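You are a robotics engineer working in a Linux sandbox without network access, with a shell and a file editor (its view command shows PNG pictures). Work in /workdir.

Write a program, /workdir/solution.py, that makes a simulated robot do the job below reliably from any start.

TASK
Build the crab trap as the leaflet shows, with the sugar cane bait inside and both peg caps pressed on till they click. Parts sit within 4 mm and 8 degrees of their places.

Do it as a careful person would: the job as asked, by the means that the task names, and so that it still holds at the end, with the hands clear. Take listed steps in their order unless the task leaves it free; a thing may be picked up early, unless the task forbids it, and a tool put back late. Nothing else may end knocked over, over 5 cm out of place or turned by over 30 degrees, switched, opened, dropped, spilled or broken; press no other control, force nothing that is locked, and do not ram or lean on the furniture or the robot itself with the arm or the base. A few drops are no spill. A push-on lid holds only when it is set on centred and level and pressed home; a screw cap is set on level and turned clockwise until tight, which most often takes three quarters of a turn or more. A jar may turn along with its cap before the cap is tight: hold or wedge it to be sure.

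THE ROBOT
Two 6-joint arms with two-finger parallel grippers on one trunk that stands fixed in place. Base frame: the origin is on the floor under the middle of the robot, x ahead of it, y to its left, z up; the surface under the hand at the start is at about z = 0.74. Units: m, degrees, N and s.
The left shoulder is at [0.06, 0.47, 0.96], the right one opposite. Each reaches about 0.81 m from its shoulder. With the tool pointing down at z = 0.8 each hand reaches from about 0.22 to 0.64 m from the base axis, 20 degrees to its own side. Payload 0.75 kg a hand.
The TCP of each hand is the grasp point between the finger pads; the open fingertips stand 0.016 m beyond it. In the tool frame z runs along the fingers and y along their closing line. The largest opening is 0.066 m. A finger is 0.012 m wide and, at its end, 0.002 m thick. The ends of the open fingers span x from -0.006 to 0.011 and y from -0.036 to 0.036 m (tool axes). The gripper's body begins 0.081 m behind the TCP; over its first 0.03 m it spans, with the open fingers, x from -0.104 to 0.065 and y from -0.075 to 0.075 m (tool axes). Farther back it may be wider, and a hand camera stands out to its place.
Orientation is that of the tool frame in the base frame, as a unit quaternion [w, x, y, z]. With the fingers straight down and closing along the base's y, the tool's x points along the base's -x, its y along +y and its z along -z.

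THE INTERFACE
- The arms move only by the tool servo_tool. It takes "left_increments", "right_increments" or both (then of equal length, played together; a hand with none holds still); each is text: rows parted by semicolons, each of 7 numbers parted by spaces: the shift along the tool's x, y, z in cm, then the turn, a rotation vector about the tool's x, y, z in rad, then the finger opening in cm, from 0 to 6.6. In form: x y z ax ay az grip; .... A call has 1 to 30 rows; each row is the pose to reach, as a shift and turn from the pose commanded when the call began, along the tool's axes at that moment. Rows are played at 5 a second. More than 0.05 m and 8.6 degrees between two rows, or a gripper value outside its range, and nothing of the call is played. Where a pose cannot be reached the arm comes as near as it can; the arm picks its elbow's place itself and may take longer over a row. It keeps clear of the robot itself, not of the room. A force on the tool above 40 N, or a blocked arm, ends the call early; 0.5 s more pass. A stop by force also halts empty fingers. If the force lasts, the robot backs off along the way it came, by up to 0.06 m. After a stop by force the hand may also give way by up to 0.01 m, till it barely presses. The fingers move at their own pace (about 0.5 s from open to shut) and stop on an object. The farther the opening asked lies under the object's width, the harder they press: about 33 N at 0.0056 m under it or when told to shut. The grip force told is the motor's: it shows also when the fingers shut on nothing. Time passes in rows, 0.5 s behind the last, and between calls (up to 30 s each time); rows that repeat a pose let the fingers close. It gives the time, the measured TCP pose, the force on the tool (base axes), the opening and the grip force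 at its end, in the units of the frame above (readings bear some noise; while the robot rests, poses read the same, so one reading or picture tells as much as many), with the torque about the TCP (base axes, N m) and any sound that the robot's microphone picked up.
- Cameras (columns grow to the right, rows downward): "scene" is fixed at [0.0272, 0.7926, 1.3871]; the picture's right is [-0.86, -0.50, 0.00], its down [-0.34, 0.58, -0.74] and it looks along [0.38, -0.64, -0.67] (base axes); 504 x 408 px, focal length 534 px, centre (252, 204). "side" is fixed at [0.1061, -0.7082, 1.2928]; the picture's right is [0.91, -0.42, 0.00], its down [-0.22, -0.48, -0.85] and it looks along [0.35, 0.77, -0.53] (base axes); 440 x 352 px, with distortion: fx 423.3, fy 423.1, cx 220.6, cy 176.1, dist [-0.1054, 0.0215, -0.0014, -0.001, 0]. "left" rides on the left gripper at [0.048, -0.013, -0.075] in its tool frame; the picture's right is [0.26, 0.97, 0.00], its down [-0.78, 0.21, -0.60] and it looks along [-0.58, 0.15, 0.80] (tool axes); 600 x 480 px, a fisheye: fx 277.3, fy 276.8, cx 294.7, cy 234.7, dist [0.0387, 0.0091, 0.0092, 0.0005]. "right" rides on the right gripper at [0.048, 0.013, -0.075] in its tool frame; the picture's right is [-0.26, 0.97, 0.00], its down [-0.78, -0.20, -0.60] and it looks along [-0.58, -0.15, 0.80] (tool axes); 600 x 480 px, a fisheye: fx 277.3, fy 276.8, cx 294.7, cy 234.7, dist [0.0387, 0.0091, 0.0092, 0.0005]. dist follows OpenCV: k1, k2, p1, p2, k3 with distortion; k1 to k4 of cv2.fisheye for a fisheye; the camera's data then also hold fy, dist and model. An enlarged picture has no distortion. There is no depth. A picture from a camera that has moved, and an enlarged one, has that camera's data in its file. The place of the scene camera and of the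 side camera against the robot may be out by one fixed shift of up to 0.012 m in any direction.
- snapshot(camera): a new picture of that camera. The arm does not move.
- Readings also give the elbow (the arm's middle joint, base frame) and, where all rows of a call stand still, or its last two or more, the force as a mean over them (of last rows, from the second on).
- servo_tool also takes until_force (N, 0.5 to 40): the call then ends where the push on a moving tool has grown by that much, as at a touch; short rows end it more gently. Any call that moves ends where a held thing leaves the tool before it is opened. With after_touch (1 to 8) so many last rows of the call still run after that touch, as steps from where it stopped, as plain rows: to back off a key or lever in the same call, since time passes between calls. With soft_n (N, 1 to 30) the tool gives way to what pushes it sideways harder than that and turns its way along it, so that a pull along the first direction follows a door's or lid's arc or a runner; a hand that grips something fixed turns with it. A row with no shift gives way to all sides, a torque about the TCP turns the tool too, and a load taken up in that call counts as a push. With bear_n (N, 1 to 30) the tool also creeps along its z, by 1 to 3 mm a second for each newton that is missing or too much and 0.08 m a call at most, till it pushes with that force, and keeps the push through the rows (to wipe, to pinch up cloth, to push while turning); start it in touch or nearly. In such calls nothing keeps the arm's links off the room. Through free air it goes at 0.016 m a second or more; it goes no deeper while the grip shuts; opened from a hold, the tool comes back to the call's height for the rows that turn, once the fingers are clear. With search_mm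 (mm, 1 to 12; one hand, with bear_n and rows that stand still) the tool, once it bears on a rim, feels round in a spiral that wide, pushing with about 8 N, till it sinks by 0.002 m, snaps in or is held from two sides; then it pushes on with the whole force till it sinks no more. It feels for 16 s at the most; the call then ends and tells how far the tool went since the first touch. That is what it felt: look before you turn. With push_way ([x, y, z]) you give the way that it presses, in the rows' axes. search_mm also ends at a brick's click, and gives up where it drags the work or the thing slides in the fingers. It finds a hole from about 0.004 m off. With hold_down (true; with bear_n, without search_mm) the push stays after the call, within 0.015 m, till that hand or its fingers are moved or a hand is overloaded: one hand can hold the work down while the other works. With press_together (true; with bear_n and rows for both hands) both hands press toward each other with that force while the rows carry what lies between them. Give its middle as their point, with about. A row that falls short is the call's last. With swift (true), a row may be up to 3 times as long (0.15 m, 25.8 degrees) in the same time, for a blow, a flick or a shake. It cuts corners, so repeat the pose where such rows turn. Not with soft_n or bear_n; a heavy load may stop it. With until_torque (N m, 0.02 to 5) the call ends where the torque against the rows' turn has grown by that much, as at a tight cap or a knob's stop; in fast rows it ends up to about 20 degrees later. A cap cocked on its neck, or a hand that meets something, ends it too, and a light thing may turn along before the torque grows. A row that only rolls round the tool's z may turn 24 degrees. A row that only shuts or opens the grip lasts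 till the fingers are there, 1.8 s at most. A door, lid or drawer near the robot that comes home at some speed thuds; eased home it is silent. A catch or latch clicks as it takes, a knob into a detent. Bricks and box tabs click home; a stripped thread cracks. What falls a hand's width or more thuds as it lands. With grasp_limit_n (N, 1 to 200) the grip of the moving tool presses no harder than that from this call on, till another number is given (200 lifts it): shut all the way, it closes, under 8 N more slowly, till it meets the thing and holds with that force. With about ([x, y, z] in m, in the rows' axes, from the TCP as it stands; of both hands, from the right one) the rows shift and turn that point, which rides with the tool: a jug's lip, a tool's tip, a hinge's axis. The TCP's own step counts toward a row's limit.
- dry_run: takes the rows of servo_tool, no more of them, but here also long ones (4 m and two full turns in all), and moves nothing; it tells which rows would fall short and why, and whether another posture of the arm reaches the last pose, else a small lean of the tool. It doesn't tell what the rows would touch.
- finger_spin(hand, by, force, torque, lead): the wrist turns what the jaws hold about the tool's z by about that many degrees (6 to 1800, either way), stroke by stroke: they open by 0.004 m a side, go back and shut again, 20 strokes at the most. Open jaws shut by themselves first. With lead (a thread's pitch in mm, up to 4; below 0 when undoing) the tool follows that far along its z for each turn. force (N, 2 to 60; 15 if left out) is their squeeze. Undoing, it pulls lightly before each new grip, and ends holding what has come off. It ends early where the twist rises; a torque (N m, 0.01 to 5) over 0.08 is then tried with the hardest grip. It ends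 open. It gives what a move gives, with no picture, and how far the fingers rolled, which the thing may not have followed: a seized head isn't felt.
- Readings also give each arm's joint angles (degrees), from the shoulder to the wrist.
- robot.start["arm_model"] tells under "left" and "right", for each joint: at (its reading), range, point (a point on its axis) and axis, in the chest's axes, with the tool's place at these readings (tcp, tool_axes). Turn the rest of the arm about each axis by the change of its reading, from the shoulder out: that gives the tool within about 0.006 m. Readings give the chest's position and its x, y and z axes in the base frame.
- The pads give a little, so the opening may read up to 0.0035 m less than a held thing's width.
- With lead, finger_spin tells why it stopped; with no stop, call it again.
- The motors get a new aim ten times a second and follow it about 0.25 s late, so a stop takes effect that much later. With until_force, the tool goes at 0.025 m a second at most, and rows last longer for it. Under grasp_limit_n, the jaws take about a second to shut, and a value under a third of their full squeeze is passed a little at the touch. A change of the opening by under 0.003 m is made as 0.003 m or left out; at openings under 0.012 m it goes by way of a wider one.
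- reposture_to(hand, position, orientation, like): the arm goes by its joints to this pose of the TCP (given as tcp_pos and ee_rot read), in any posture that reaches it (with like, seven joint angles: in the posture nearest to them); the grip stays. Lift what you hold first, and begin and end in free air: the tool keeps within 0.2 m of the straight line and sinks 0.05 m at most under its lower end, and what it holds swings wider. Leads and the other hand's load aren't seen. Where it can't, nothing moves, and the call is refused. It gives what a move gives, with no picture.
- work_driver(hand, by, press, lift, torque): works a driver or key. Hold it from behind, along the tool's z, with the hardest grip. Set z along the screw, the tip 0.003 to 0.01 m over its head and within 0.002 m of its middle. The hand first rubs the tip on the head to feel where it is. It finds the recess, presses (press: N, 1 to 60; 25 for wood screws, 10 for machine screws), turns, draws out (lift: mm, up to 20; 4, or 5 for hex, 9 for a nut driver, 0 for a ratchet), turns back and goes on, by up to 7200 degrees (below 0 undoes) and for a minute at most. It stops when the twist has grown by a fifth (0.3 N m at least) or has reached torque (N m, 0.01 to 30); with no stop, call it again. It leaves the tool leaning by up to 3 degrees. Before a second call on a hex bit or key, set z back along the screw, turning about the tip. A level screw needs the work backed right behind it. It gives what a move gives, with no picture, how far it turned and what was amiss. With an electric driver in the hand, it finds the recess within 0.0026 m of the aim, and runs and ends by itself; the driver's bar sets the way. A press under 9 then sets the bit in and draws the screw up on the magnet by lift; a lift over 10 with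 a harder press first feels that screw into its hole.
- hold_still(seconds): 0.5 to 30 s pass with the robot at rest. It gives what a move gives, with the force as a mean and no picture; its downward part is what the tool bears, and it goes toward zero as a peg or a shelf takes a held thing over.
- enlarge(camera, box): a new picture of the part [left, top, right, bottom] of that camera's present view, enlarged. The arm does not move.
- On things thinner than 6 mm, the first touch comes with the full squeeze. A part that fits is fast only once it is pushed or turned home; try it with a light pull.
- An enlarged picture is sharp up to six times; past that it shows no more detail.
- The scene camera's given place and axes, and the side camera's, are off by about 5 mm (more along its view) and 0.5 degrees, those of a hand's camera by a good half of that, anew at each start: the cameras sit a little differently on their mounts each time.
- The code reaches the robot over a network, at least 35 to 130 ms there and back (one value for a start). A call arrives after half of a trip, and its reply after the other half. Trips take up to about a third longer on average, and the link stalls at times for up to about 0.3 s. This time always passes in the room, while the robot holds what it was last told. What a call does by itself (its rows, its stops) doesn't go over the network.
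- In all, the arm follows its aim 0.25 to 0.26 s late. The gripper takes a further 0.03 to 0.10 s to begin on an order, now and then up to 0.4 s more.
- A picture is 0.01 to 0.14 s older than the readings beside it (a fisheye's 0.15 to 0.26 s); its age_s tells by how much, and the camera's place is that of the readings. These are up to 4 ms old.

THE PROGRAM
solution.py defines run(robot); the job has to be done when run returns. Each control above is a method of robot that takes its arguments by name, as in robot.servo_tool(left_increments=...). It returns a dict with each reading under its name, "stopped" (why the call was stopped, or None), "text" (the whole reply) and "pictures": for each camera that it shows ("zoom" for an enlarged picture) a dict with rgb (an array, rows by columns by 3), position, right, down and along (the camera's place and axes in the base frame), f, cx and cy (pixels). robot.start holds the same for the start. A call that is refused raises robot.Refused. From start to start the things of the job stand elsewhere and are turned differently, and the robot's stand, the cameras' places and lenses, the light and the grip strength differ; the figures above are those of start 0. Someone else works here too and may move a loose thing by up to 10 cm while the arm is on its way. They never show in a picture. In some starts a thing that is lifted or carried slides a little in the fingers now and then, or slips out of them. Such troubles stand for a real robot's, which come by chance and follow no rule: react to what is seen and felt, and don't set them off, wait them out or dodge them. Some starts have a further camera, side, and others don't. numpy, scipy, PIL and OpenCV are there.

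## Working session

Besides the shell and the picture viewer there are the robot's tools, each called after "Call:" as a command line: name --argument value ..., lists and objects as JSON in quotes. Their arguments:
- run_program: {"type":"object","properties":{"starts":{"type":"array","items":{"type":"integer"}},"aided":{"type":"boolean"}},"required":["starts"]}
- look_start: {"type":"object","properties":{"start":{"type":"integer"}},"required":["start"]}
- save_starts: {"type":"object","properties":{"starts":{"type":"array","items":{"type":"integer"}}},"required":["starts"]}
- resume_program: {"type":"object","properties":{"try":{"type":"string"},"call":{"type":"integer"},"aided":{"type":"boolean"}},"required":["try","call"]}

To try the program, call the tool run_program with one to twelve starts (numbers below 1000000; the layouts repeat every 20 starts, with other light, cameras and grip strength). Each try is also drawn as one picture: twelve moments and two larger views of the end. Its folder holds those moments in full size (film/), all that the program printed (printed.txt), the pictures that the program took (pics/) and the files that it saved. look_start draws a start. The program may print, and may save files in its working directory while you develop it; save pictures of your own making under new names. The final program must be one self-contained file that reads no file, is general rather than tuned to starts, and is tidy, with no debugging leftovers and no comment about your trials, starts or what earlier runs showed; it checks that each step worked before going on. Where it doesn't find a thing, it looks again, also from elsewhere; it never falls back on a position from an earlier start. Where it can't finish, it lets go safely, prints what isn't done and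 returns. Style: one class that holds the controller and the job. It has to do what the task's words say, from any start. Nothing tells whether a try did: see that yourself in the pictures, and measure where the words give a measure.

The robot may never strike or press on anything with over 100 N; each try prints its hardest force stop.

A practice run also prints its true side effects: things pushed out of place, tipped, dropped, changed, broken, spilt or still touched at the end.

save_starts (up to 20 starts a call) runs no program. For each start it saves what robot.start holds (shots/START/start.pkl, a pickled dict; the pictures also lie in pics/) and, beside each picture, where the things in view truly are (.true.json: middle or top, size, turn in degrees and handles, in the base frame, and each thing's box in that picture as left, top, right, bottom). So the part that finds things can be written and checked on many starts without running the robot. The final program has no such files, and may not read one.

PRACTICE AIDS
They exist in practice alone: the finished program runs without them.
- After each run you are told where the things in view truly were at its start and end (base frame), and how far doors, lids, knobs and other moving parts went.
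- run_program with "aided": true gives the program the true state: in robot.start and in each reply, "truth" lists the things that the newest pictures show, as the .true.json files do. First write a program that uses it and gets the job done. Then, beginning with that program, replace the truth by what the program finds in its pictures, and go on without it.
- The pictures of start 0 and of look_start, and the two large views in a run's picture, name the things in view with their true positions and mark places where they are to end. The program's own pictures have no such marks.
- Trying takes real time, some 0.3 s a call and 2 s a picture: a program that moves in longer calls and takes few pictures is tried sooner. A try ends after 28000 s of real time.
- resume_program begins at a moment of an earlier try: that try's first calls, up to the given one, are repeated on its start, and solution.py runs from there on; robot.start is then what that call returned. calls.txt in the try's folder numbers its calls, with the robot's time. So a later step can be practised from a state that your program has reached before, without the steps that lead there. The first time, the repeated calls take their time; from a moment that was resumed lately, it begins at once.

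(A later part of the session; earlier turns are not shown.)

```bash
cd /workdir && cat src/b_geom.py src/c_vision.py
```

```text
# The fingers as the hand camera sees them (y counts from the pad): straight edges, by which
# the camera's mount is calibrated, and convex pieces that cover them.
FINGER_EDGES = np.array([
    (7.96, 0, 16.12, -0.75, -0.09, 15.99), (-1.02, -0.13, 16.09, -10.51, 2.55, -10.26),
    (-10.52, 2.55, -10.25, -24.44, 6.42, -49.26), (2.66, 1.72, -1.22, -16.55, 6.97, -54.53),
    (2.34, 1.63, -0.57, 10.39, 5.97, -41.93), (8.7, -0.28, 17.17, 18.01, 5.34, -32.85),
    (8.47, 1.71, 17.06, 18.6, 22.9, -32.65), (-17.45, 6.97, -55.74, 10.96, 7.47, -55.62)])
FINGER_PIECES = (
    [(8.5, 0, 16.5), (-1.2, 0, 16.5), (8.5, 2, 16.5), (-1, 2, 16), (18.5, 5.5, -35),
     (19, 24, -33), (-27, 6.5, -55), (-20, 24, -55)],
    [(x, y, z) for x, z in ((18, -35), (24, -41), (26.5, -45), (27.3, -49), (26, -54), (20, -59),
                            (-26, -58)) for y in (6.5, 26)],
    [(x, y, z) for x in (-20, 20) for y in (7.5, 26.5) for z in (-55, -76)])

# Colours as (lowest hue, highest hue, lowest saturation, highest saturation, lowest value).
PAINTS = {
    "dark wood": (2, 30, 0.45, 1.1, 0.05), "wood": (10, 34, 0.42, 1.1, 0.1),
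    "pale wood": (28, 55, 0.25, 0.9, 0.15), "red": (-12, 16, 0.5, 1.1, 0.15),
    "cane": (52, 90, 0.4, 1.1, 0.15), "green": (95, 165, 0.35, 1.1, 0.08),
    "blue": (185, 235, 0.4, 1.1, 0.08), "white": (-180, 360, -1, 0.25, 0.55),
}


def box_edges(box, step):
    """Points along a box's twelve edges, and the axis that each runs along."""
    points, axes = [], []
    for axis in range(3):
        spans = [box[2 * i:2 * i + 2] for i in range(3)]
        low, high = spans[axis]
        count = max(1, round((high - low) / step))
        spans[axis] = low + (high - low) * (np.arange(count) + 0.5) / count
        points += itertools.product(*spans)
        axes += [axis] * (4 * count)
    return np.array(points, float), np.array(axes)


def circle(x, y, radius, z, count):
    """Points on a level circle, and its directions there."""
    angle = np.arange(count) * 2 * np.pi / count
    cos, sin = np.cos(angle), np.sin(angle)
    return np.c_[x + radius * cos, y + radius * sin, np.full(count, z)], np.c_[-sin, cos, 0 * cos]


def build_shape(paint, boxes=(), turned=(), rings=()):
    """Samples a shape's sharp edges, its turned faces and points just inside it."""
    boxes = np.array(boxes, float).reshape(-1, 6)
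    edges, inner, faces, cylinders = [], [], [], []
    for box in boxes:
        points, axes = box_edges(box, 2.0)
        along, u, v = (np.eye(3)[(axes + i) % 3] for i in range(3))
        around = np.stack([points + 0.2 * (a * u + b * v) + 0.013 * along
                           for a, b in ((1, 1), (1, -1), (-1, -1), (-1, 1))])[:, :, None]
        solid = ((around > boxes[:, 0::2]) & (around < boxes[:, 1::2])).all(-1).any(-1)
        edges.append(np.c_[points, along][solid.sum(0) % 2 == 1])
        inner.append(box_edges(box + np.tile([2, -2], 3), 8.0)[0])
    for x, y, profile in turned:
        for (r0, z0), (r1, z1) in zip(profile, profile[1:]):
            cylinders.append((x, y, min(r0, r1), z0, z1))
            slope = np.array([r1 - r0, z1 - z0])
            count = max(1, round(length(slope) / 2))
            for r, z in (r0, z0) + np.outer((np.arange(count) + 0.5) / count, slope):
                faces.append((x, y, r, z, *unit(slope)))
                inner.append(circle(x, y, max(r - 2, 0), z, 5)[0])
    edges += [np.hstack(circle(*ring, round(np.pi * ring[2]))) for ring in rings]
    edges = np.vstack(edges)
    edges = edges[np.unique(np.round(edges[:, :3] + 0.21 * edges[:, 3:]), axis=0, return_index=True)[1]]
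    order = np.random.default_rng(0).permutation
    bounds = np.array(list(boxes) + [(x - r, x + r, y - r, y + r, z0, z1)
                                     for x, y, r, z0, z1 in cylinders])
    low, high = bounds[:, 0::2].min(0), bounds[:, 1::2].max(0)
    return SimpleNamespace(
        paint=paint, boxes=boxes, cylinders=cylinders, faces=np.array(faces).reshape(-1, 6),
        edges=order(edges), inner=order(np.vstack(inner))[:70], bounds=bounds,
        middle=(low + high) / 2, size=high - low,
        balls=np.pad(np.vstack([box_edges(box, 30.0)[0] for box in bounds]
                               + [list(itertools.product(*box.reshape(3, 2))) for box in bounds]),
                     ((0, 0), (0, 1))))


def contour(shape, eye):
    """Points and directions along which the turned faces pass out of sight of the eye."""
    x, y, radius, z, run, rise = shape.faces.T
    dx, dy = eye[0] - x, eye[1] - y
    cosine = (radius + run / rise * (eye[2] - z)) / (np.hypot(dx, dy) + 1e-9)
    found = []
    for side in (1, -1):
        angle = np.arctan2(dy, dx) + side * np.arccos(np.clip(cosine, -1, 1))
        cos, sin = np.cos(angle), np.sin(angle)
        found.append(np.c_[x + radius * cos, y + radius * sin, z,
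                           run * cos, run * sin, rise][abs(cosine) < 1])
    return np.vstack(found)


def hidden(shape, points, eye):
    """Which of the points the shape hides from the eye; all in the shape's axes."""
    skin = 0.15
    ray = eye - points
    ray[abs(ray) < 1e-9] = 1e-9
    first = (shape.boxes[:, 0::2] + skin - points[:, None]) / ray[:, None]
    second = (shape.boxes[:, 1::2] - skin - points[:, None]) / ray[:, None]
    enter, leave = np.minimum(first, second).max(2), np.maximum(first, second).min(2)
    result = ((leave > np.maximum(enter, 0)) & (enter < 1)).any(1)
    square = (ray[:, :2] ** 2).sum(1)
    for x, y, radius, z0, z1 in shape.cylinders:
        offset = points[:, :2] - (x, y)
        middle = -(offset * ray[:, :2]).sum(1) / square
        half = np.sqrt(np.maximum(
            middle ** 2 - ((offset ** 2).sum(1) - (radius - skin) ** 2) / square, 0))
        ends = (np.array([[z0 + skin], [z1 - skin]]) - points[:, 2]) / ray[:, 2]
        enter = np.maximum(middle - half, ends.min(0))
        result |= (np.minimum(middle + half, ends.max(0)) > np.maximum(enter, 0)) & (enter < 1)
    return result


def clearance(poses, balls, obstacles):
    """For each pose, the smallest gap between its balls and obstacles, each (pose, boxes)."""
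    centres = apply(poses, balls[:, :3])
    gaps = np.full(len(poses), 60.0)
    for pose, boxes in obstacles:
        local = apply(inverse(pose), centres)
        outside = np.maximum(boxes[:, 0::2].min(0) - local, local - boxes[:, 1::2].max(0))
        rows, columns = np.nonzero(outside.max(-1) - balls[:, 3] < gaps[:, None])
        near = local[rows, columns, None]
        beyond = np.maximum(boxes[:, 0::2] - near, near - boxes[:, 1::2])
        distance = length(np.maximum(beyond, 0)) + np.minimum(beyond.max(-1), 0)
        np.minimum.at(gaps, rows, distance.min(-1) - balls[columns, 3])
    return gaps


def hand_balls(opening):
    finger = FINGER_BALLS + (0, opening / 2, 0, 0)
    return np.vstack([finger, finger * (1, -1, 1, 1), BODY_BALLS])


def between(first, last, count):
    """Evenly spaced poses from first to last, both included."""
    twist = difference(last, first)
    return np.array([twisted(first, share * twist) for share in np.linspace(0, 1, count)])


def project(view, points):
    """Pixels of points given in the fisheye camera's axes."""
    radius = np.hypot(points[..., 0], points[..., 1]) + 1e-9
    angle = np.arctan2(radius, points[..., 2])
    bent = angle * np.polyval(view.lens, angle * angle)
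    return points[..., :2] * (bent / radius)[..., None] * view.focal + view.centre


def pixel_values(image, pixels):
    """Nearest pixels of an image whose border holds the value for what lies outside."""
    columns = np.clip(pixels[..., 0] + 0.5, 0, image.shape[1] - 1).astype(int)
    rows = np.clip(pixels[..., 1] + 0.5, 0, image.shape[0] - 1).astype(int)
    return image[rows, columns]


def edge_offsets(view, pixels, normals, width):
    """How far along their normals the picture's edges lie from the pixels, with weights."""
    reach = np.ceil(2.5 * width) + 1.5
    steps = np.arange(-reach, reach + 0.1, 0.5)
    across = pixels[:, None] + steps[:, None] * normals[:, None]
    along = normals[:, None, ::-1] * (1, -1)
    profile = np.mean([cv2.remap(view.image, (across + k * along).astype(np.float32), None,
                                 cv2.INTER_LINEAR, borderMode=cv2.BORDER_REPLICATE)
                       for k in range(-2, 3)], axis=0)
    slope = length(profile[:, 4:] - profile[:, :-4])
    before, here, after = slope[:, :-2], slope[:, 1:-1], slope[:, 2:]
    peak = (here >= before) & (here > after)
    place = steps[3:-3] + peak * 0.25 * (before - after) / np.minimum(before - 2 * here + after, -1e-6)
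    faint = 7 + 0.1 * profile[:, 3:-3].mean(2)
    support = peak * here ** 2 / (here ** 2 + faint ** 2) * np.exp(-0.5 * (place / width) ** 2)
    total = support.sum(1)
    return (support * place).sum(1) / (total + 1e-9), total / (total + 0.2)


def edge_map(view, blur):
    """Edge strength above its surroundings, blurred, for each of eight directions."""
    if not view.edges:
        gx, gy = (cv2.Sobel(view.image, cv2.CV_32F, *order) / 4 for order in ((1, 0), (0, 1)))
        xx, xy, yy = (gx * gx).sum(2), (gx * gy).sum(2), (gy * gy).sum(2)
        faint = 10 + 0.12 * view.image.mean(2)
        layers = []
        for angle in np.arange(8) * np.pi / 8:
            cos, sin = float(np.cos(angle)), float(np.sin(angle))
            square = np.maximum(cos * cos * xx + 2 * cos * sin * xy + sin * sin * yy, 0)
            layers.append((square / (xx + yy + 1e-3)) ** 4 * square / (square + faint ** 2))
        view.edges[0] = np.dstack(layers) * view.clear[..., None]
    if blur not in view.edges:
        near = cv2.GaussianBlur(view.edges[0], (0, 0), blur)
        view.edges[blur] = (near - cv2.blur(near, (round(8 * blur) + 9,) * 2)) * view.clear[..., None]
    return view.edges[blur]


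def paint_map(view, paint):
    """How well each pixel has this colour, from 0 to 1."""
    if paint not in view.paints:
        low, high, pale, rich, dark = PAINTS[paint]
        hue, saturation, value = cv2.split(cv2.cvtColor(view.image / 255, cv2.COLOR_RGB2HSV))
        hue = np.where(hue > 300, hue - 360, hue)
        margin = np.minimum.reduce([(hue - low) / 6, (high - hue) / 6, (saturation - pale) / 0.12,
                                    (rich - saturation) / 0.12, (value / dark - 1) * 2])
        view.paints[paint] = np.where(view.clear, np.clip(margin + 0.5, 0, 1), 0.3)
    return view.paints[paint]


class Trouble(Exception):
    """Something did not go as it should."""


class CrabTrapBuilder:
    """Sees the parts, moves the arms and builds the trap."""

    # Uncertainties, as three shifts and three turns.
    JOINT_DOUBT = (0.6, 0.8, 0.8, 1.8, 1.8, 3.0)
    SAG_DOUBT = (0.7, 0.7, 0.7, 0.15, 0.15, 0.15)
    MOUNT_DOUBT = (3.0, 3.0, 3.5, 0.3, 0.3, 0.3)
    SHAPE_DOUBT = (0.12, 0.12, 0.12, 0.06, 0.06, 0.06)

    def __init__(self, robot):
        self.robot = robot
        self.random = np.random.default_rng(0)
        self.shapes = {kind: build_shape(**shape) for kind, shape in SHAPES.items()}
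        self.covariance = np.zeros((0, 0))
        self.nodes, self.things = [], []
        self.arms = [self.new_arm(hand) for hand in HANDS]
        self.read(robot.start)

    # ---- What is known: a tree of poses with one covariance ----

    def new_node(self, parent, pose, **fields):
        first = len(self.covariance)
        self.covariance = np.pad(self.covariance, (0, 6))
        node = SimpleNamespace(slot=slice(first, first + 6), parent=parent, pose=pose, **fields)
        self.nodes.append(node)
        return node

    def new_arm(self, hand):
        start = self.robot.start
        read, picture = self.read_pose(start, hand), start["pictures"][hand]
        camera = shift(*picture["position"] * 1000)
        camera[:3, :3] = Rotation.from_matrix(
            np.c_[picture["right"], picture["down"], picture["along"]]).as_matrix()
        arm = self.new_node(None, read, hand=hand, offsets=np.zeros(6), command=read,
                            q=joint_angles(hand, read), opening=66.0, held=None, slide=np.zeros(6))
        arm.tool = self.new_node(arm, shift())
        arm.camera = self.new_node(arm.tool, inverse(read) @ camera)
        self.covariance[arm.slot, arm.slot] = np.diag(np.radians(self.JOINT_DOUBT) ** 2)
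        self.doubt(arm.tool, self.SAG_DOUBT)
        self.doubt(arm.camera, self.MOUNT_DOUBT)
        return arm

    def new_thing(self, kind, pose):
        thing = self.new_node(None, pose, kind=kind, shape=self.shapes[kind], fitted=False)
        self.things.append(thing)
        return thing

    @staticmethod
    def read_pose(reply, hand):
        pose = shift(*np.array(reply[hand + "_tcp_pos"]) * 1000)
        pose[:3, :3] = Rotation.from_quat(np.roll(reply[hand + "_ee_rot"], -1)).as_matrix()
        return pose

    def read(self, reply):
        """Takes in a reply's readings. An arm's sag is forgotten as its posture changes."""
        self.reply = reply
        for arm in self.arms:
            q = joint_angles(arm.hand, self.read_pose(reply, arm.hand))
            if np.isnan(q).any():
                side = -1 if arm.hand == "left" else 1
                q = np.delete(reply[arm.hand + "_joint angles"], 2) * (side, 1, 1, side, 1, side)
            keep = np.exp(-length(q - arm.q) / 60)
            self.doubt(arm.tool, np.sqrt(1 - keep ** 2) * np.array(self.SAG_DOUBT), keep)
            arm.tool.pose = twisted(shift(), keep * difference(arm.tool.pose, shift()))
            arm.q, arm.pose = q, tool_pose(arm.hand, q + arm.offsets)
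            arm.width = reply[arm.hand + "_width"] * 1000

    def where(self, node):
        return shift() if node is None else self.where(node.parent) @ node.pose

    @staticmethod
    def spread(sigma, lever=(0, 0, 0)):
        """Covariance of a twist whose turns are about a point at -lever from its origin."""
        root = np.diag(np.r_[sigma[:3], np.radians(sigma[3:])])
        root[:3, 3:] = np.cross(root[3:, 3:], lever).T
        return root @ root.T

    def doubt(self, node, sigma, keep=1.0, pivot=None):
        """Makes a pose less certain, in its parent's axes; keep scales what was known."""
        self.covariance[node.slot] *= keep
        self.covariance[:, node.slot] *= keep
        lever = np.zeros(3) if pivot is None else node.pose[:3, 3] - pivot
        self.covariance[node.slot, node.slot] += self.spread(sigma, lever)

    def attach(self, thing, parent, pose, sigma, pivot=None):
        thing.parent, thing.pose = parent, pose
        self.doubt(thing, sigma, 0.0, pivot)

    def sensitivity(self, node, point):
        """How a point that rides on a node shifts and turns with each unknown."""
        result = np.zeros((6, len(self.covariance)))
        while node is not None:
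            if hasattr(node, "offsets"):
                frames = np.array(joint_frames(node.hand, node.q + node.offsets))
                axes = frames[range(6), :3, (2, 1, 1, 2, 1, 2)]
                result[:, node.slot] = np.c_[np.cross(axes, point - frames[:6, :3, 3]), axes].T
            else:
                axes = self.where(node.parent)[:3, :3].T
                result[:, node.slot] = np.block([
                    [axes, 0 * axes], [np.cross(axes, point - self.where(node)[:3, 3]), axes]]).T
            node = node.parent
        return result

    def learn(self, link, fit):
        """Kalman update by a fit; link tells how the fitted pose depends on the unknowns."""
        gain = self.covariance @ link.T
        change = gain @ fit.pull
        self.covariance -= gain @ fit.weight @ gain.T
        self.covariance = (self.covariance + self.covariance.T) / 2
        for node in self.nodes:
            if hasattr(node, "offsets"):
                node.offsets += np.degrees(change[node.slot])
                node.pose = tool_pose(node.hand, node.q + node.offsets)
            else:
                node.pose = twisted(node.pose, change[node.slot])

    # ---- Seeing ----

    def view(self, arm, picture=None):
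        """A picture of the hand's camera, evenly exposed, with the fingers masked."""
        picture = picture or self.robot.snapshot(camera=arm.hand)["pictures"][arm.hand]
        view = SimpleNamespace(
            arm=arm, edges={}, paints={}, lens=np.r_[picture["dist"][::-1], 1],
            focal=np.array([picture["f"], picture["fy"]]),
            centre=np.array([picture["cx"], picture["cy"]]) - 0.5)
        image = cv2.GaussianBlur(picture["rgb"].astype(np.float32), (0, 0), 0.7)
        view.clear = self.clear_pixels(view, image.shape[:2])
        view.image = image * float(np.clip(95 / np.median(image[view.clear]), 0.8, 2.0))
        return view

    def clear_pixels(self, view, size):
        """The pixels that show the room, not the fingers or the lens's dark rim."""
        rows, columns = np.indices(size)
        mask = (np.hypot(columns - view.centre[0], rows - view.centre[1]) > 315) | (rows > 440)
        mask = np.pad(mask[1:-1, 1:-1], 1, constant_values=True).astype(np.uint8)
        for piece, side in itertools.product(FINGER_PIECES, (1, -1)):
            corners = apply(inverse(view.arm.camera.pose),
                            np.add(piece, (0, view.arm.width / 2, 0)) * (1, side, 1))
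            ahead = corners[corners[:, 2] >= 1]
            cuts = [ahead + (point - ahead) * (ahead[:, 2:] - 1) / (ahead[:, 2:] - point[2])
                    for point in corners[corners[:, 2] < 1]]
            corners = np.vstack([ahead] + cuts)
            order = cv2.convexHull(np.float32(corners[:, :2] / corners[:, 2:]), returnPoints=False)
            hull = unit(corners[order.ravel()])
            rim = np.linspace(hull, np.roll(hull, -1, 0), 8, axis=1).reshape(-1, 3)
            cv2.fillPoly(mask, [np.round(project(view, rim)).astype(np.int32)], 1)
        return cv2.dilate(mask, np.ones((7, 7), np.uint8)) == 0

    def in_sight(self, view, thing, points):
        """Indices of the points that neither the fingers nor another thing hide."""
        camera = self.where(view.arm.camera)
        pixels = project(view, apply(inverse(camera), points))
        seen = np.flatnonzero(pixel_values(view.clear, pixels))
        for other in self.things:
            if other is not thing and len(seen):
                back = inverse(self.where(other))
                local, eye = apply(back, points[seen]), apply(back, camera[:3, 3])
                aside = length(np.cross(unit(local - eye), other.shape.middle - eye))
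                if aside.min() < length(other.shape.size) / 2:
                    seen = seen[~hidden(other.shape, local, eye)]
        return seen

    def outline(self, view, thing, pose):
        """The thing's visible edge points, about three pixels apart, with their directions."""
        if thing.kind == "fingers":
            return apply(pose, thing.edges[:, :3]), thing.edges[:, 3:] @ pose[:3, :3].T
        eye = apply(inverse(pose), self.where(view.arm.camera)[:3, 3])
        edges = np.vstack([thing.shape.edges, contour(thing.shape, eye)])
        sight = edges[:, :3] - eye
        spacing = 2 * view.focal[0] * length(np.cross(unit(sight), edges[:, 3:])) / length(sight)
        edges = edges[np.arange(len(edges)) * 0.618034 % 1 < spacing / 3]
        edges = edges[~hidden(thing.shape, edges[:, :3], eye)]
        points = apply(pose, edges[:, :3])
        seen = self.in_sight(view, thing, points)
        return points[seen], edges[seen, 3:] @ pose[:3, :3].T

    def linearise(self, view, points, directions, origin):
        """Pixels and normals of edge points, and how a twist moves them along the normals."""
        back = inverse(self.where(view.arm.camera))
        local = apply(back, points)
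        pixels = project(view, local)
        slopes = np.stack([project(view, local + 0.01 * axis) - pixels
                           for axis in back[:3, :3].T], axis=1) / 0.01
        normals = unit(np.einsum("nij,ni->nj", slopes, directions))[:, ::-1] * (-1, 1)
        push = np.einsum("nij,nj->ni", slopes, normals)
        return pixels, normals, np.c_[push, np.cross(points - origin, push)]

    def search(self, view, thing, pose, prior):
        """The pose within the prior whose edges and colour best match the picture."""
        points, directions = self.outline(view, thing, pose)
        if len(points) < 10:
            return pose
        some = self.random.permutation(len(points))[:110]
        points, origin = points[some], pose[:3, 3]
        _, normals, slopes = self.linearise(view, points, directions[some], origin)
        values, vectors = np.linalg.eigh(prior)
        root = vectors * np.sqrt(np.maximum(values, 0))
        motion = (slopes @ root).T @ (slopes @ root) / len(points)
        reach = np.sqrt(np.trace(motion))
        if reach < 1.3:
            return pose
        bins = np.round(np.arctan2(normals[:, 1], normals[:, 0]) / np.pi * 8).astype(int) % 8
        if thing.kind != "fingers":
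            inner = apply(pose, thing.shape.inner)
            points = np.vstack([points, inner[self.in_sight(view, thing, inner)][:40]])
        back = inverse(self.where(view.arm.camera))
        blurs = [blur for blur in (5.0, 2.5) if reach > 1.6 * blur] + [1.2, 1.2]
        samples = 1.3 * self.random.standard_normal((int(min(2000, 200 * reach)), 6))
        for blur in blurs:
            twists = samples @ root.T
            turns = back[:3, :3] @ Rotation.from_rotvec(twists[:, 3:]).as_matrix()
            local = ((points - origin) @ np.swapaxes(turns, 1, 2)
                     + apply(back, origin + twists[:, :3])[:, None])
            pixels = project(view, local.astype(np.float32))
            strength = pixel_values(edge_map(view, blur), pixels[:, :len(bins)])
            score = strength[:, range(len(bins)), bins].mean(1) * np.sqrt(blur)
            if len(points) > len(bins):
                paint = paint_map(view, thing.shape.paint)
                score += 0.25 * pixel_values(paint, pixels[:, len(bins):]).mean(1)
            best = samples[np.argsort(0.002 * (samples ** 2).sum(1) - score)[:25]]
            jitter = np.linalg.cholesky(inverse(2 * np.eye(6) + 3 * motion / blur ** 2))
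            samples = np.vstack([best, np.repeat(best, 20, 0)
                                 + self.random.standard_normal((500, 6)) @ jitter.T])
        return twisted(pose, root @ best[0])

    def fit(self, view, thing, start, prior):
        """Fits the thing's edges to the picture; None where too little of it is in sight."""
        prior = prior + self.spread(self.SHAPE_DOUBT)
        pose = self.search(view, thing, start, prior)
        for width in (2.0, 1.4, 1.0, 0.8, 0.8):
            points, directions = self.outline(view, thing, pose)
            if len(points) < 10:
                return None
            pixels, normals, slopes = self.linearise(view, points, directions, pose[:3, 3])
            offsets, support = edge_offsets(view, pixels, normals, width)
            weighted = slopes.T * support * 0.5 / width ** 2
            information = weighted @ slopes
            blend = inverse(np.eye(6) + information @ prior)
            pull = blend @ weighted @ (offsets + slopes @ difference(pose, start))
            pose = twisted(start, prior @ pull)
        colour = 1.0
        if thing.kind != "fingers":
            inner = apply(pose, thing.shape.inner)
            inner = apply(inverse(self.where(view.arm.camera)), inner[self.in_sight(view, thing, inner)])
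            if len(inner):
                colour = pixel_values(paint_map(view, thing.shape.paint), project(view, inner)).mean()
        return SimpleNamespace(pose=pose, pull=pull, weight=blend @ information, count=len(points),
                               edges=support.mean(), colour=colour, surprise=pull @ prior @ pull)

    def link(self, view, thing):
        """How the thing's pose against the camera depends on the unknowns."""
        origin = self.where(thing)[:3, 3]
        return self.sensitivity(thing, origin) - self.sensitivity(view.arm.camera, origin)

    def track(self, view, thing):
        """Refines a thing's pose by a picture: True, False where it isn't there, None if unseen."""
        link = self.link(view, thing)
        fit = self.fit(view, thing, self.where(thing), link @ self.covariance @ link.T)
        self.note("fit", view, thing, fit)
        if fit is None:
            return None
        found = self.convincing(fit)
        if found:
            self.learn(link, fit)
        return found

    @staticmethod
    def convincing(fit):
        return fit.edges > 0.42 and fit.colour > 0.3 and fit.surprise < 40

    def calibrate_mount(self, view):
        """Finds where the camera sits on the hand by the edges of the fingers."""
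        arm = view.arm
        first, last = FINGER_EDGES[:, :3], FINGER_EDGES[:, 3:]
        points = np.linspace(first, last, 16)[1:-1].reshape(-1, 3) + (0, arm.width / 2, 0)
        edges = np.c_[points, np.tile(unit(last - first), (14, 1))]
        fingers = SimpleNamespace(kind="fingers", edges=np.vstack([edges, edges * (1, -1, 1, 1, -1, 1)]))
        bare = SimpleNamespace(**{**vars(view), "edges": {}, "clear": np.ones_like(view.clear)})
        tool = self.where(arm.tool)
        link = self.sensitivity(arm.tool, tool[:3, 3]) - self.sensitivity(arm.camera, tool[:3, 3])
        fit = self.fit(bare, fingers, tool, link @ self.covariance @ link.T)
        self.note("fit", view, fingers, fit)
        if self.convincing(fit):
            self.learn(link, fit)
        view.clear = self.clear_pixels(view, view.clear.shape)

    def note(self, *what):
        pass
```

```bash
cd /workdir && cat src/e_motion.py src/f_plan.py src/y_run.py dev/harness.py dev/m1.py dev/mk.sh dev/load.py dev/truth.py
```

```text
    def look(self, arm):
        """Takes a picture and refines every thing in it; tells of each whether it was found."""
        view = self.view(arm)
        found = {}
        for thing in sorted(self.things, key=lambda thing: -length(thing.shape.size)):
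            found[id(thing)] = self.track(view, thing)
        self.note("look", view)
        return lambda thing: found[id(thing)]

    # ---- Moving ----

    # By how much a joint's command must lead it: at rest, and more the way that it slides.
    DROOP = np.array([0, -0.35, 0, 0, 0, 0])
    FRICTION = np.array([0.27, 0.75, 0.35, 0.15, 0.2, 0.3])

    def send(self, arm, commands, opening=None, **options):
        """Plays commanded poses, at most 30, and gives the reply."""
        arm.opening = arm.opening if opening is None else float(np.clip(opening, 0, 66))
        rows = []
        for step in inverse(arm.command) @ np.array(commands):
            row = np.r_[difference(step, shift()) * (0.1, 0.1, 0.1, 1, 1, 1), arm.opening / 10]
            rows.append(" ".join(f"{value:.5f}" for value in row))
        reply = self.robot.servo_tool(**{arm.hand + "_increments": "; ".join(rows)}, **options)
        self.read(reply)
        arm.command = commands[-1]
        self.note("send", arm, commands, options)
        if reply["stopped"] or options:
            arm.command = tool_pose(arm.hand, arm.q + self.DROOP)
        return reply

    def follow(self, arm, path, opening=None, rest=0):
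        """Leads the joints along true joint angles, a row each, against their friction."""
        commands, last = [arm.command], arm.q + arm.offsets
        for q in path:
            push = np.clip((q - last) / 0.12, -1, 1)
            arm.slide, last = push + (1 - abs(push)) * 0.7 * arm.slide, q
            goal = tool_pose(arm.hand, q - arm.offsets + self.DROOP + self.FRICTION * arm.slide)
            step = difference(goal, commands[-1])
            parts = int(max(length(step[:3]) / 48, length(step[3:]) / 0.146)) + 1
            commands += list(between(commands[-1], goal, parts + 1)[1:])
        commands = commands[1:] + commands[-1:] * rest
        for first in range(0, len(commands), 30):
            stopped = self.send(arm, commands[first:first + 30], opening)["stopped"]
            if stopped:
                raise Trouble(f"the {arm.hand} arm was stopped: {stopped}")

    @staticmethod
    def paced(arm, path, pace):
        """A dense joint path cut into rows of at most pace mm, the last ones shorter."""
        poses = tool_pose(arm.hand, path)
        turns = Rotation.from_matrix(poses[1:, :3, :3] @ np.swapaxes(poses[:-1, :3, :3], 1, 2))
        rows = np.maximum(length(np.diff(poses[:, :3, 3], axis=0)) / pace, turns.magnitude() / 0.13)
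        rows = np.r_[0, np.cumsum(rows + 1e-9)]
        ease = min(1.0, rows[-1] / 3)
        marks = np.linspace(0, rows[-1] - ease, int(rows[-1] - ease) + 2)[1:]
        marks = np.r_[marks, rows[-1] - ease / 3, rows[-1]] if ease > 0.5 else np.r_[rows[-1]]
        return np.stack([np.interp(marks, rows, angles) for angles in path.T], axis=1)

    def angles(self, arm, poses):
        """True joint angles that bring the tool to these poses."""
        q = joint_angles(arm.hand, poses @ inverse(arm.tool.pose))
        if np.isnan(q).any():
            raise Trouble(f"the {arm.hand} arm does not reach there")
        return q

    def glide(self, arm, goal, pace=15.0, opening=None, rest=0):
        """Moves the tool straight to a pose."""
        path = self.angles(arm, between(self.where(arm.tool), goal, 12))
        self.follow(arm, self.paced(arm, path, pace), opening, rest)

    def settle(self, arm, goal, across=1.5, height=2.0, tries=4):
        """Corrects the tool's place until it is near enough to a pose."""
        for _ in range(tries):
            error = difference(goal, self.where(arm.tool))
            if length(error[:2]) < across and abs(error[2]) < height:
                return
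            self.follow(arm, [self.angles(arm, goal)])

    def grip(self, arm, opening, rest=1):
        self.send(arm, [arm.command] * (1 + rest), opening)

    def surroundings(self):
        """The robot's stand, the table and what else must be kept off."""
        found = [(shift(), np.array(ROBOT_AND_TABLE))]
        for tray in self.all("tray"):
            found.append((tray.pose, np.array(NEIGHBOURS)))
            for (y0, z0), (y1, z1), x0, x1 in STANDS:
                slope = turn("x", np.degrees(np.arctan2(z1 - z0, y1 - y0)))
                found.append((tray.pose @ shift(0, y0, z0) @ slope,
                              np.array([(x0, x1, 0, np.hypot(y1 - y0, z1 - z0), -3, 3)])))
        return found

    def all(self, kind):
        return [thing for thing in self.things if thing.kind == kind]

    def solids(self, things):
        return [(self.where(thing), thing.shape.bounds) for thing in things]

    def obstacles(self, *without):
        return self.surroundings() + self.solids(
            thing for thing in self.things if not any(thing is other for other in without))

    def raised(self, arm, pose, height):
        """Joint angles with the tool at this height, drawn toward the shoulder as far as needed."""
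        inward = unit((SHOULDERS[arm.hand] - pose[:3, 3]) * (1, 1, 0))
        lifted = [shift(*inward[:2] * pull, max(0, height - pose[2, 3])) @ pose
                  for pull in range(0, 200, 10)]
        q = joint_angles(arm.hand, np.array(lifted))
        return q[np.argmax(q[:, 2] > 24)]

    def travel(self, arm, goal, opening=None, rest=2):
        """Takes the tool to a pose by a way that keeps it and its load off everything."""
        start, first, last = self.where(arm.tool), arm.q + arm.offsets, self.angles(arm, goal)
        balls = hand_balls(max(arm.width, opening or 0))
        if arm.held:
            load = arm.held.shape.balls
            balls = np.vstack([balls, np.c_[apply(arm.held.pose, load[:, :3]), load[:, 3]]])
        obstacles = self.obstacles(arm.held)
        ends = clearance(np.array([start, goal]), balls, obstacles)
        best = (-np.inf, None)
        for attempt in range(60):
            vias = []
            if attempt:
                height = min(start[2, 3], goal[2, 3]) + 40 * (1 + (attempt - 1) % 6)
                aside = self.random.normal(0, 40, (2, 2)) * (attempt > 6)
                vias = [self.raised(arm, shift(*offset) @ end, height)
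                        for end, offset in zip((start, goal), aside)]
            corners = np.array([first, *vias, last])
            if np.isnan(corners).any():
                continue
            path = np.vstack([np.linspace(a, b, 14) for a, b in zip(corners, corners[1:])])
            poses = tool_pose(arm.hand, path)
            gone = np.r_[0, np.cumsum(length(np.diff(poses[:, :3, 3], axis=0)))]
            wanted = np.minimum(28, np.minimum(ends[0] + 0.2 * np.maximum(gone - 25, 0),
                                               ends[1] + 0.2 * np.maximum(gone[-1] - gone - 25, 0)))
            margin = (clearance(poses, balls, obstacles) - wanted).min()
            if margin > best[0]:
                best = (margin, corners)
            if margin > -3:
                break
        self.note("travel", arm, attempt, best[0], ends)
        if best[0] < -15:
            raise Trouble(f"the {arm.hand} arm has no free way")
        legs = [self.paced(arm, np.linspace(a, b, 14), 34.0) for a, b in zip(best[1], best[1][1:])]
        self.follow(arm, np.vstack(legs), opening, rest)

    def make_way(self, arm):
        """Parks the other arm at its own side."""
        for other in self.arms:
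            park = shift(*SHOULDERS[other.hand] + (230, 0, 120)) @ DOWN
            if other is not arm and length(difference(park, self.where(other.tool))[:3]) > 60:
                self.travel(other, park, rest=0)

    # ---- Planning ----

    def grips(self, thing):
        """Ways to hold a thing: poses of the tool in its axes, to take it and once it is lifted."""
        places = GRIPS[thing.kind][1]
        spins = {"frame": range(0, 360, 90)}.get(thing.kind, (0, 180))
        tilts, leans = range(-45, 46, 5), (0,)
        if thing.kind in ROUND:
            spins, tilts = range(0, 360, 15), range(-45, 46, 15)
        if thing.kind in ("grille", "door"):
            leans = range(-24, 25, 8)
        table = np.array([(*place, spin, tilt, lean) for place, spin, tilt, lean
                          in itertools.product(places, spins, tilts, leans)], float)
        base = turn("z", table[:, 3]) @ DOWN
        base[:, :3, 3] = table[:, :3]
        finger = turn("y", table[:, 4]) @ shift(*-PAD)
        cost = ((table[:, 4] + 5) / 18) ** 2 + (table[:, 5] / 5) ** 2
        if thing.kind == "board":
            to_camera = -table[:, 0] * np.cos(np.radians(table[:, 3]))
            cost += ((to_camera + table[:, 4] - 50) / 35) ** 2
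        elif thing.kind != "frame":
            cost += (table[:, 0] / 20) ** 2 + (table[:, 2].max() - table[:, 2]) / 30
        return SimpleNamespace(taking=base @ turn("x", table[:, 5]) @ finger, holding=base @ finger,
                               tilt=table[:, 4], cost=cost)

    @staticmethod
    def strain(arm, poses, *lifts):
        """A cost for working at these poses and as much above them; infinite out of reach."""
        q = np.array([joint_angles(arm.hand, shift(z=lift) @ poses) for lift in lifts])
        cost = (np.maximum(45 - q[..., 2], 0) / 14) ** 2 + (q[..., 5] / 150) ** 2
        return np.where(reachable(q), cost, np.inf).max(0)

    @staticmethod
    def crowding(gaps, least=1.0):
        """A cost for working with so little room."""
        return np.where(gaps > least, 3 * np.exp(-np.maximum(gaps, 0) / 6), np.inf)

    def taking_costs(self, thing, grips, without=()):
        """For each arm, the cost of taking a thing by each grip where it now stands."""
        pose, width = self.where(thing), GRIPS[thing.kind][0]
        tools = pose @ grips.taking
        strains = np.array([self.strain(arm, tools, 0, 28) for arm in self.arms])
        some = np.isfinite(strains).any(0)
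        balls, obstacles = hand_balls(width + 18), self.obstacles(thing, *without)
        gaps = np.minimum.reduce([
            clearance(tools[some], balls, obstacles),
            clearance(shift(z=25) @ tools[some], balls, obstacles),
            clearance(tools[some], balls, self.solids([thing])) + 3])
        strains[:, some] += self.crowding(gaps) + grips.cost[some]
        return strains

    def ways(self, kind, seats, built, without=()):
        """Every way to take a loose part of this kind and to hold it at one of the seats."""
        found = []
        for thing in self.all(kind):
            if thing.fitted or any(thing is other for other in without):
                continue
            grips = self.grips(thing)
            for arm, costs in zip(self.arms, self.taking_costs(thing, grips, without)):
                order = np.argsort(costs)[:np.isfinite(costs).sum()]
                spins = (0,) if kind in ("roof", "lever") else (0, 180)
                if kind in ROUND:
                    order = order[np.unique(grips.tilt[order], return_index=True)[1]]
                    spins = range(0, 360, 15)
                for index, seat, spin in itertools.product(order[:120], seats, spins):
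                    found.append(SimpleNamespace(
                        arm=arm, thing=thing, grip=grips.taking[index], hold=grips.holding[index],
                        seat=seat @ turn("z", spin), cost=costs[index]))
        if found:
            tools = np.array([way.seat @ way.hold for way in found])
            room = self.crowding(clearance(tools, hand_balls(GRIPS[kind][0] + 8), built))
            for way, tool, extra in zip(found, tools, room):
                way.tool, way.cost = tool, way.cost + extra + 0.7 * (kind == "board" and tool[0, 0] < 0)
        return sorted((way for way in found if np.isfinite(way.cost)), key=lambda way: way.cost)

    def fitting_costs(self, ways, lead, frames):
        """The whole cost of each way with the frame at each of these poses."""
        costs = np.full((len(frames), len(ways)), np.inf)
        for arm in self.arms:
            own = [i for i, way in enumerate(ways) if way.arm is arm]
            if own:
                tools = frames[:, None] @ np.array([ways[i].tool for i in own])
                costs[:, own] = self.strain(arm, tools, 0, lead + 22) + [ways[i].cost for i in own]
        return costs

    def trap(self):
        """The frame and the parts that are in it."""
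        return self.all("frame") + [thing for thing in self.things if thing.fitted]

    def free_seats(self, kind, seats):
        taken = [thing.seat[:3, 3] for thing in self.all(kind) if thing.fitted]
        return [seat for seat in seats if all(length(seat[:3, 3] - place) > 5 for place in taken)]

    def best_way(self, kind, seats, lead):
        """The best way to fit a part with the frame where it is, or None."""
        frame = self.all("frame")[0].pose
        built = [(inverse(frame) @ pose, boxes) for pose, boxes in self.solids(self.trap())]
        ways = self.ways(kind, self.free_seats(kind, seats), built)
        if not ways:
            return None
        costs = self.fitting_costs(ways, lead, frame[None])[0]
        for thing in self.all(kind):
            own = [i for i, way in enumerate(ways) if way.thing is thing and np.isfinite(costs[i])]
            if own:
                tools = frame @ np.array([ways[i].tool for i in own])
                balls, obstacles = hand_balls(GRIPS[kind][0] + 8), self.obstacles(thing, *self.trap())
                costs[own] += self.crowding(np.minimum.reduce(
                    [clearance(shift(z=lift) @ tools, balls, obstacles)
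                     for lift in (0, lead / 2, lead + 22)]), 4.0)
        best = ways[np.argmin(costs)]
        best.cost = costs.min()
        return best if np.isfinite(best.cost) else None


def run(robot):
    CrabTrapBuilder(robot).build()


# ======== development harness ========
import pickle, time, traceback
np.set_printoptions(suppress=True, linewidth=200, precision=2)
KIND={'trap frame':'frame','trap roof':'roof','lever rest':'rest','trap lever':'lever','trigger stick':'stick','drop door':'door','wire grille':'grille','side board':'board','peg cap':'cap','sugar cane bait':'bait'}
DEG=np.array([1,1,1,57.3,57.3,57.3])
def tpose(t):
    k=KIND[t['name']]; return shift(t['centre'][0]*1000,t['centre'][1]*1000,t['foot_top_z'][0]*1000)@turn('z',t['yaw']+(90 if k in('door','grille') else 0))
class Spy:
    def __init__(s,r): s.r=r; s.start=r.start; s.n=0; s.Refused=r.Refused; s.log=[]; s.truth=r.start.get('truth')
    def __getattr__(s,name):
        def call(**kw):
            s.n+=1; out=getattr(s.r,name)(**kw)
            s.log.append((name,kw,{k:({c:{a:b for a,b in p.items() if a!='rgb'} for c,p in v.items()} if k=='pictures' else v) for k,v in out.items()}))
            if 'truth' in out and name=='snapshot': s.truth=out['truth']
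            return out
        return call
class Dev(CrabTrapBuilder):
    out=[]; verbose=True; sends=[]
    def say(s,*a): print('[%d %.0fs]'%(s.robot.n,s.reply['time']),*a,flush=True)
    def save(s):
        d={k:v for k,v in vars(s).items() if k not in('robot',)}; d['reply']={k:v for k,v in s.reply.items() if k!='pictures'}
        pickle.dump(d,open('state_%04d.pkl'%s.robot.n,'wb'))
    def note(s,tag,*a):
        if tag=='fit':
            v,t,f=a
            if f: s.out.append('%s %d %.2f/%.2f/%.0f%s'%(t.kind,f.count,f.edges,f.colour,f.surprise,'' if s.convincing(f) else '!!'))
        elif tag=='look':
            v=a[0]; s.say('LOOK',v.arm.hand,' '.join(s.out)); s.out.clear()
            im=cv2.resize(np.clip(v.image*1.2,0,255).astype(np.uint8)[:450,:,::-1],None,fx=1.5,fy=1.5,interpolation=cv2.INTER_CUBIC)
            for t in s.things:
                for u in project(v,apply(inverse(s.where(v.arm.camera)),s.outline(v,t,s.where(t))[0])): cv2.circle(im,tuple((((u+.5)*1.5-.5)*16).astype(int)),10,(0,255,0) if t is v.arm.held else (255,255,0),-1,cv2.LINE_AA,4)
            cv2.imwrite('look_%04d.jpg'%s.robot.n,im)
            if v.arm.held and s.robot.truth:
                t=v.arm.held; c=apply(s.where(t),t.shape.middle); L=[u for u in s.robot.truth if KIND.get(u['name'])==t.kind]
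                if L: u=min(L,key=lambda u:length(np.array(u['centre'])*1000-c)); s.say('   held true-est',np.array(u['centre'])*1000-c,'tilt',u['tilt'],'yaw',u['yaw'],'est %.1f'%heading(s.where(t)),s.where(t)[:2,2]*57.3)
        elif tag=='send':
            arm,cmds,opt=a; r=s.reply; extra=[l for l in r['text'].split('\n') if not l.startswith(('time','left','right','chest'))]
            if s.verbose or extra or r['stopped']: s.say('  send',arm.hand[0],len(cmds),opt or '','tcp',s.where(arm.tool)[:3,3].round(1),'lag',(s.read_pose(r,arm.hand)-arm.command)[:3,3].round(1),'w %.1f'%arm.width,'g',r[arm.hand+'_grip_force'],'F',r[arm.hand+'_force'],extra or '',r['stopped'] or '')
        elif tag=='travel':
            if a[1]>6 or s.verbose: s.say('  travel',a[0].hand,'try',a[1],'margin %.1f'%a[2],a[3])
        else: s.say(tag,*a)
    def from_truth(s):
        st=s.robot.start
        for t in st['truth']:
            if t['name'] in KIND: s.doubt(s.new_thing(KIND[t['name']],tpose(t)),(3,3,.05,.02,.02,2))
        p=s.all('stick')[0].pose[:2,3]
        for k,d in(('tray',(0,0)),('rack',(120,-512))): s.doubt(s.new_thing(k,shift(*(p+d),740)@turn('z',-90)),(3,3,.05,.02,.02,1))
        for a in s.arms:
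            v=s.view(a,st['pictures'][a.hand]); s.calibrate_mount(v)
            for t in sorted(s.things,key=lambda t:-length(t.shape.size)): s.track(v,t)
            s.note('look',v)
def run(robot):
    b=Dev(Spy(robot))
    try: main(b)
    except Exception: traceback.print_exc(file=__import__('sys').stdout)
    pickle.dump(b.robot.log,open('calls.pkl','wb')); print('\n'*400)
def main(b):
    b.from_truth(); frame=b.all('frame')[0]
    for kind,seats,lead in STEPS[:2]:
        way=b.best_way(kind,seats,lead); arm,t=way.arm,way.thing; w=GRIPS[kind][0]
        b.say('WAY',kind,arm.hand,way.cost,way.grip[:3].ravel(),way.seat[:3,3])
        b.make_way(arm)
        b.travel(arm,shift(z=55)@b.where(t)@way.grip,w+26); b.look(arm)
        g=b.where(t)@way.grip; b.glide(arm,g,10,w+20); b.settle(arm,g); b.say('err',difference(g,b.where(arm.tool))*DEG); b.grip(arm,w+20); b.look(arm)
        b.grip(arm,0,3); b.say('err',difference(g,b.where(arm.tool))*DEG)
        p=inverse(b.where(arm.tool))@b.where(t); b.say('in hand',difference(p,inverse(way.hold))*DEG)
        arm.held=t; b.attach(t,arm.tool,inverse(way.hold),(2.5,.5,2.5,1.5,3,1.5),PAD)
        b.glide(arm,shift(z=45)@g,10,rest=2); b.look(arm); b.say('in hand',difference(t.pose,inverse(way.hold))*DEG)
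        goal=lambda h:frame.pose@shift(z=h)@way.seat@inverse(t.pose)
        def off(): return difference(inverse(frame.pose)@b.where(t),way.seat)*DEG
        b.travel(arm,goal(lead+25)); b.doubt(t,(.5,.1,.5,.3,.7,.3),pivot=PAD); b.look(arm); b.say('in hand',difference(t.pose,inverse(way.hold))*DEG,'off',off())
        b.glide(arm,goal(lead+10),5,rest=2); b.look(arm); b.say('off',off())
        for h in range(9,1,-1): b.follow(arm,[b.angles(arm,goal(lead+h))]); b.say('off',off())
        r=b.send(arm,[arm.command]*2,bear_n=8,search_mm=5,push_way=list(inverse(b.where(arm.tool))[:3,:3]@[0,0,-1.])); b.say('off',off()); print(r['text'])
        b.grip(arm,0); b.say('off',off()); b.doubt(t,(1,.3,1,1,2,1),pivot=PAD); b.look(arm); b.say('off',off(),'in hand',difference(t.pose,inverse(way.hold))*DEG)
        b.glide(arm,goal(-3),8); b.say('off',off())
        b.grip(arm,w+14,2); arm.held=None; t.fitted=True; t.seat=way.seat; b.attach(t,frame,way.seat,(1,1,3,1,1,1))
        b.glide(arm,shift(z=80)@b.where(arm.tool),15,rest=2); b.look(arm); b.say('off',off())
#!/bin/bash
# mk.sh main.py : solution.py = core + harness + main
cd /workdir; cat src/[a-x]_*.py dev/harness.py "$@" > solution.py; python3 -m py_compile solution.py && wc -l solution.py
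import sys,types,glob
sys.path.insert(0,'/workdir/dev')
import numpy as np, cv2, pickle, json, time
np.set_printoptions(suppress=True,linewidth=180,precision=2)
src=''.join(open(f).read() for f in sorted(glob.glob('/workdir/src/[a-y]_*.py')))
open('/tmp/core.py','w').write(src); sys.path.insert(0,'/tmp')
from core import *
import core
from truth import layout,tpose,KIND
from mont import mont
def pic(f):
    d=json.load(open(f[:-4]+'.json')); d={k:np.array(v) if isinstance(v,list) else v for k,v in d.items()}; d['rgb']=cv2.imread(f)[...,::-1].copy(); return d
def start(s): return pickle.load(open(f'/workdir/shots/{s}/start.pkl','rb'))
def draw(b,view,z=1):
    im=cv2.resize(np.clip(view.image*1.2,0,255).astype(np.uint8)[...,::-1],None,fx=z,fy=z,interpolation=cv2.INTER_CUBIC)
    for t in b.things:
        P,D=b.outline(view,t,b.where(t))
        for u in project(view,apply(inverse(b.where(view.arm.camera)),P)): cv2.circle(im,tuple((((u+.5)*z-.5)*16).astype(int)),int(9*z**.5),(255,255,0),-1,cv2.LINE_AA,4)
    return im
import json,glob,sys,numpy as np
sys.path.insert(0,'/workdir/src')
from a_head import *
KIND={'trap frame':'frame','trap roof':'roof','lever rest':'rest','trap lever':'lever','trigger stick':'stick','drop door':'door','wire grille':'grille','side board':'board','peg cap':'cap','sugar cane bait':'bait'}
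def tpose(t):
    k=KIND[t['name']]; return shift(t['centre'][0]*1000,t['centre'][1]*1000,t['foot_top_z'][0]*1000)@turn('z',t['yaw']+(90 if k in('door','grille') else 0))
def layout(s):
    d={}
    for f in glob.glob(f'/workdir/shots/{s%20}/pics/*.true.json'):
        j=json.load(open(f)); j=j if isinstance(j,list) else j['things']
        for t in j: d[(t['name'],tuple(t['centre']))]=t
    L=[(KIND[t['name']],tpose(t),t) for t in d.values() if t['name'] in KIND]
    st=[T for k,T,t in L if k=='stick'][0]
    L+=[('tray',shift(st[0,3],st[1,3],740)@turn('z',-90),None),('rack',shift(st[0,3]+120,st[1,3]-512,740)@turn('z',-90),None)]
    return L
```

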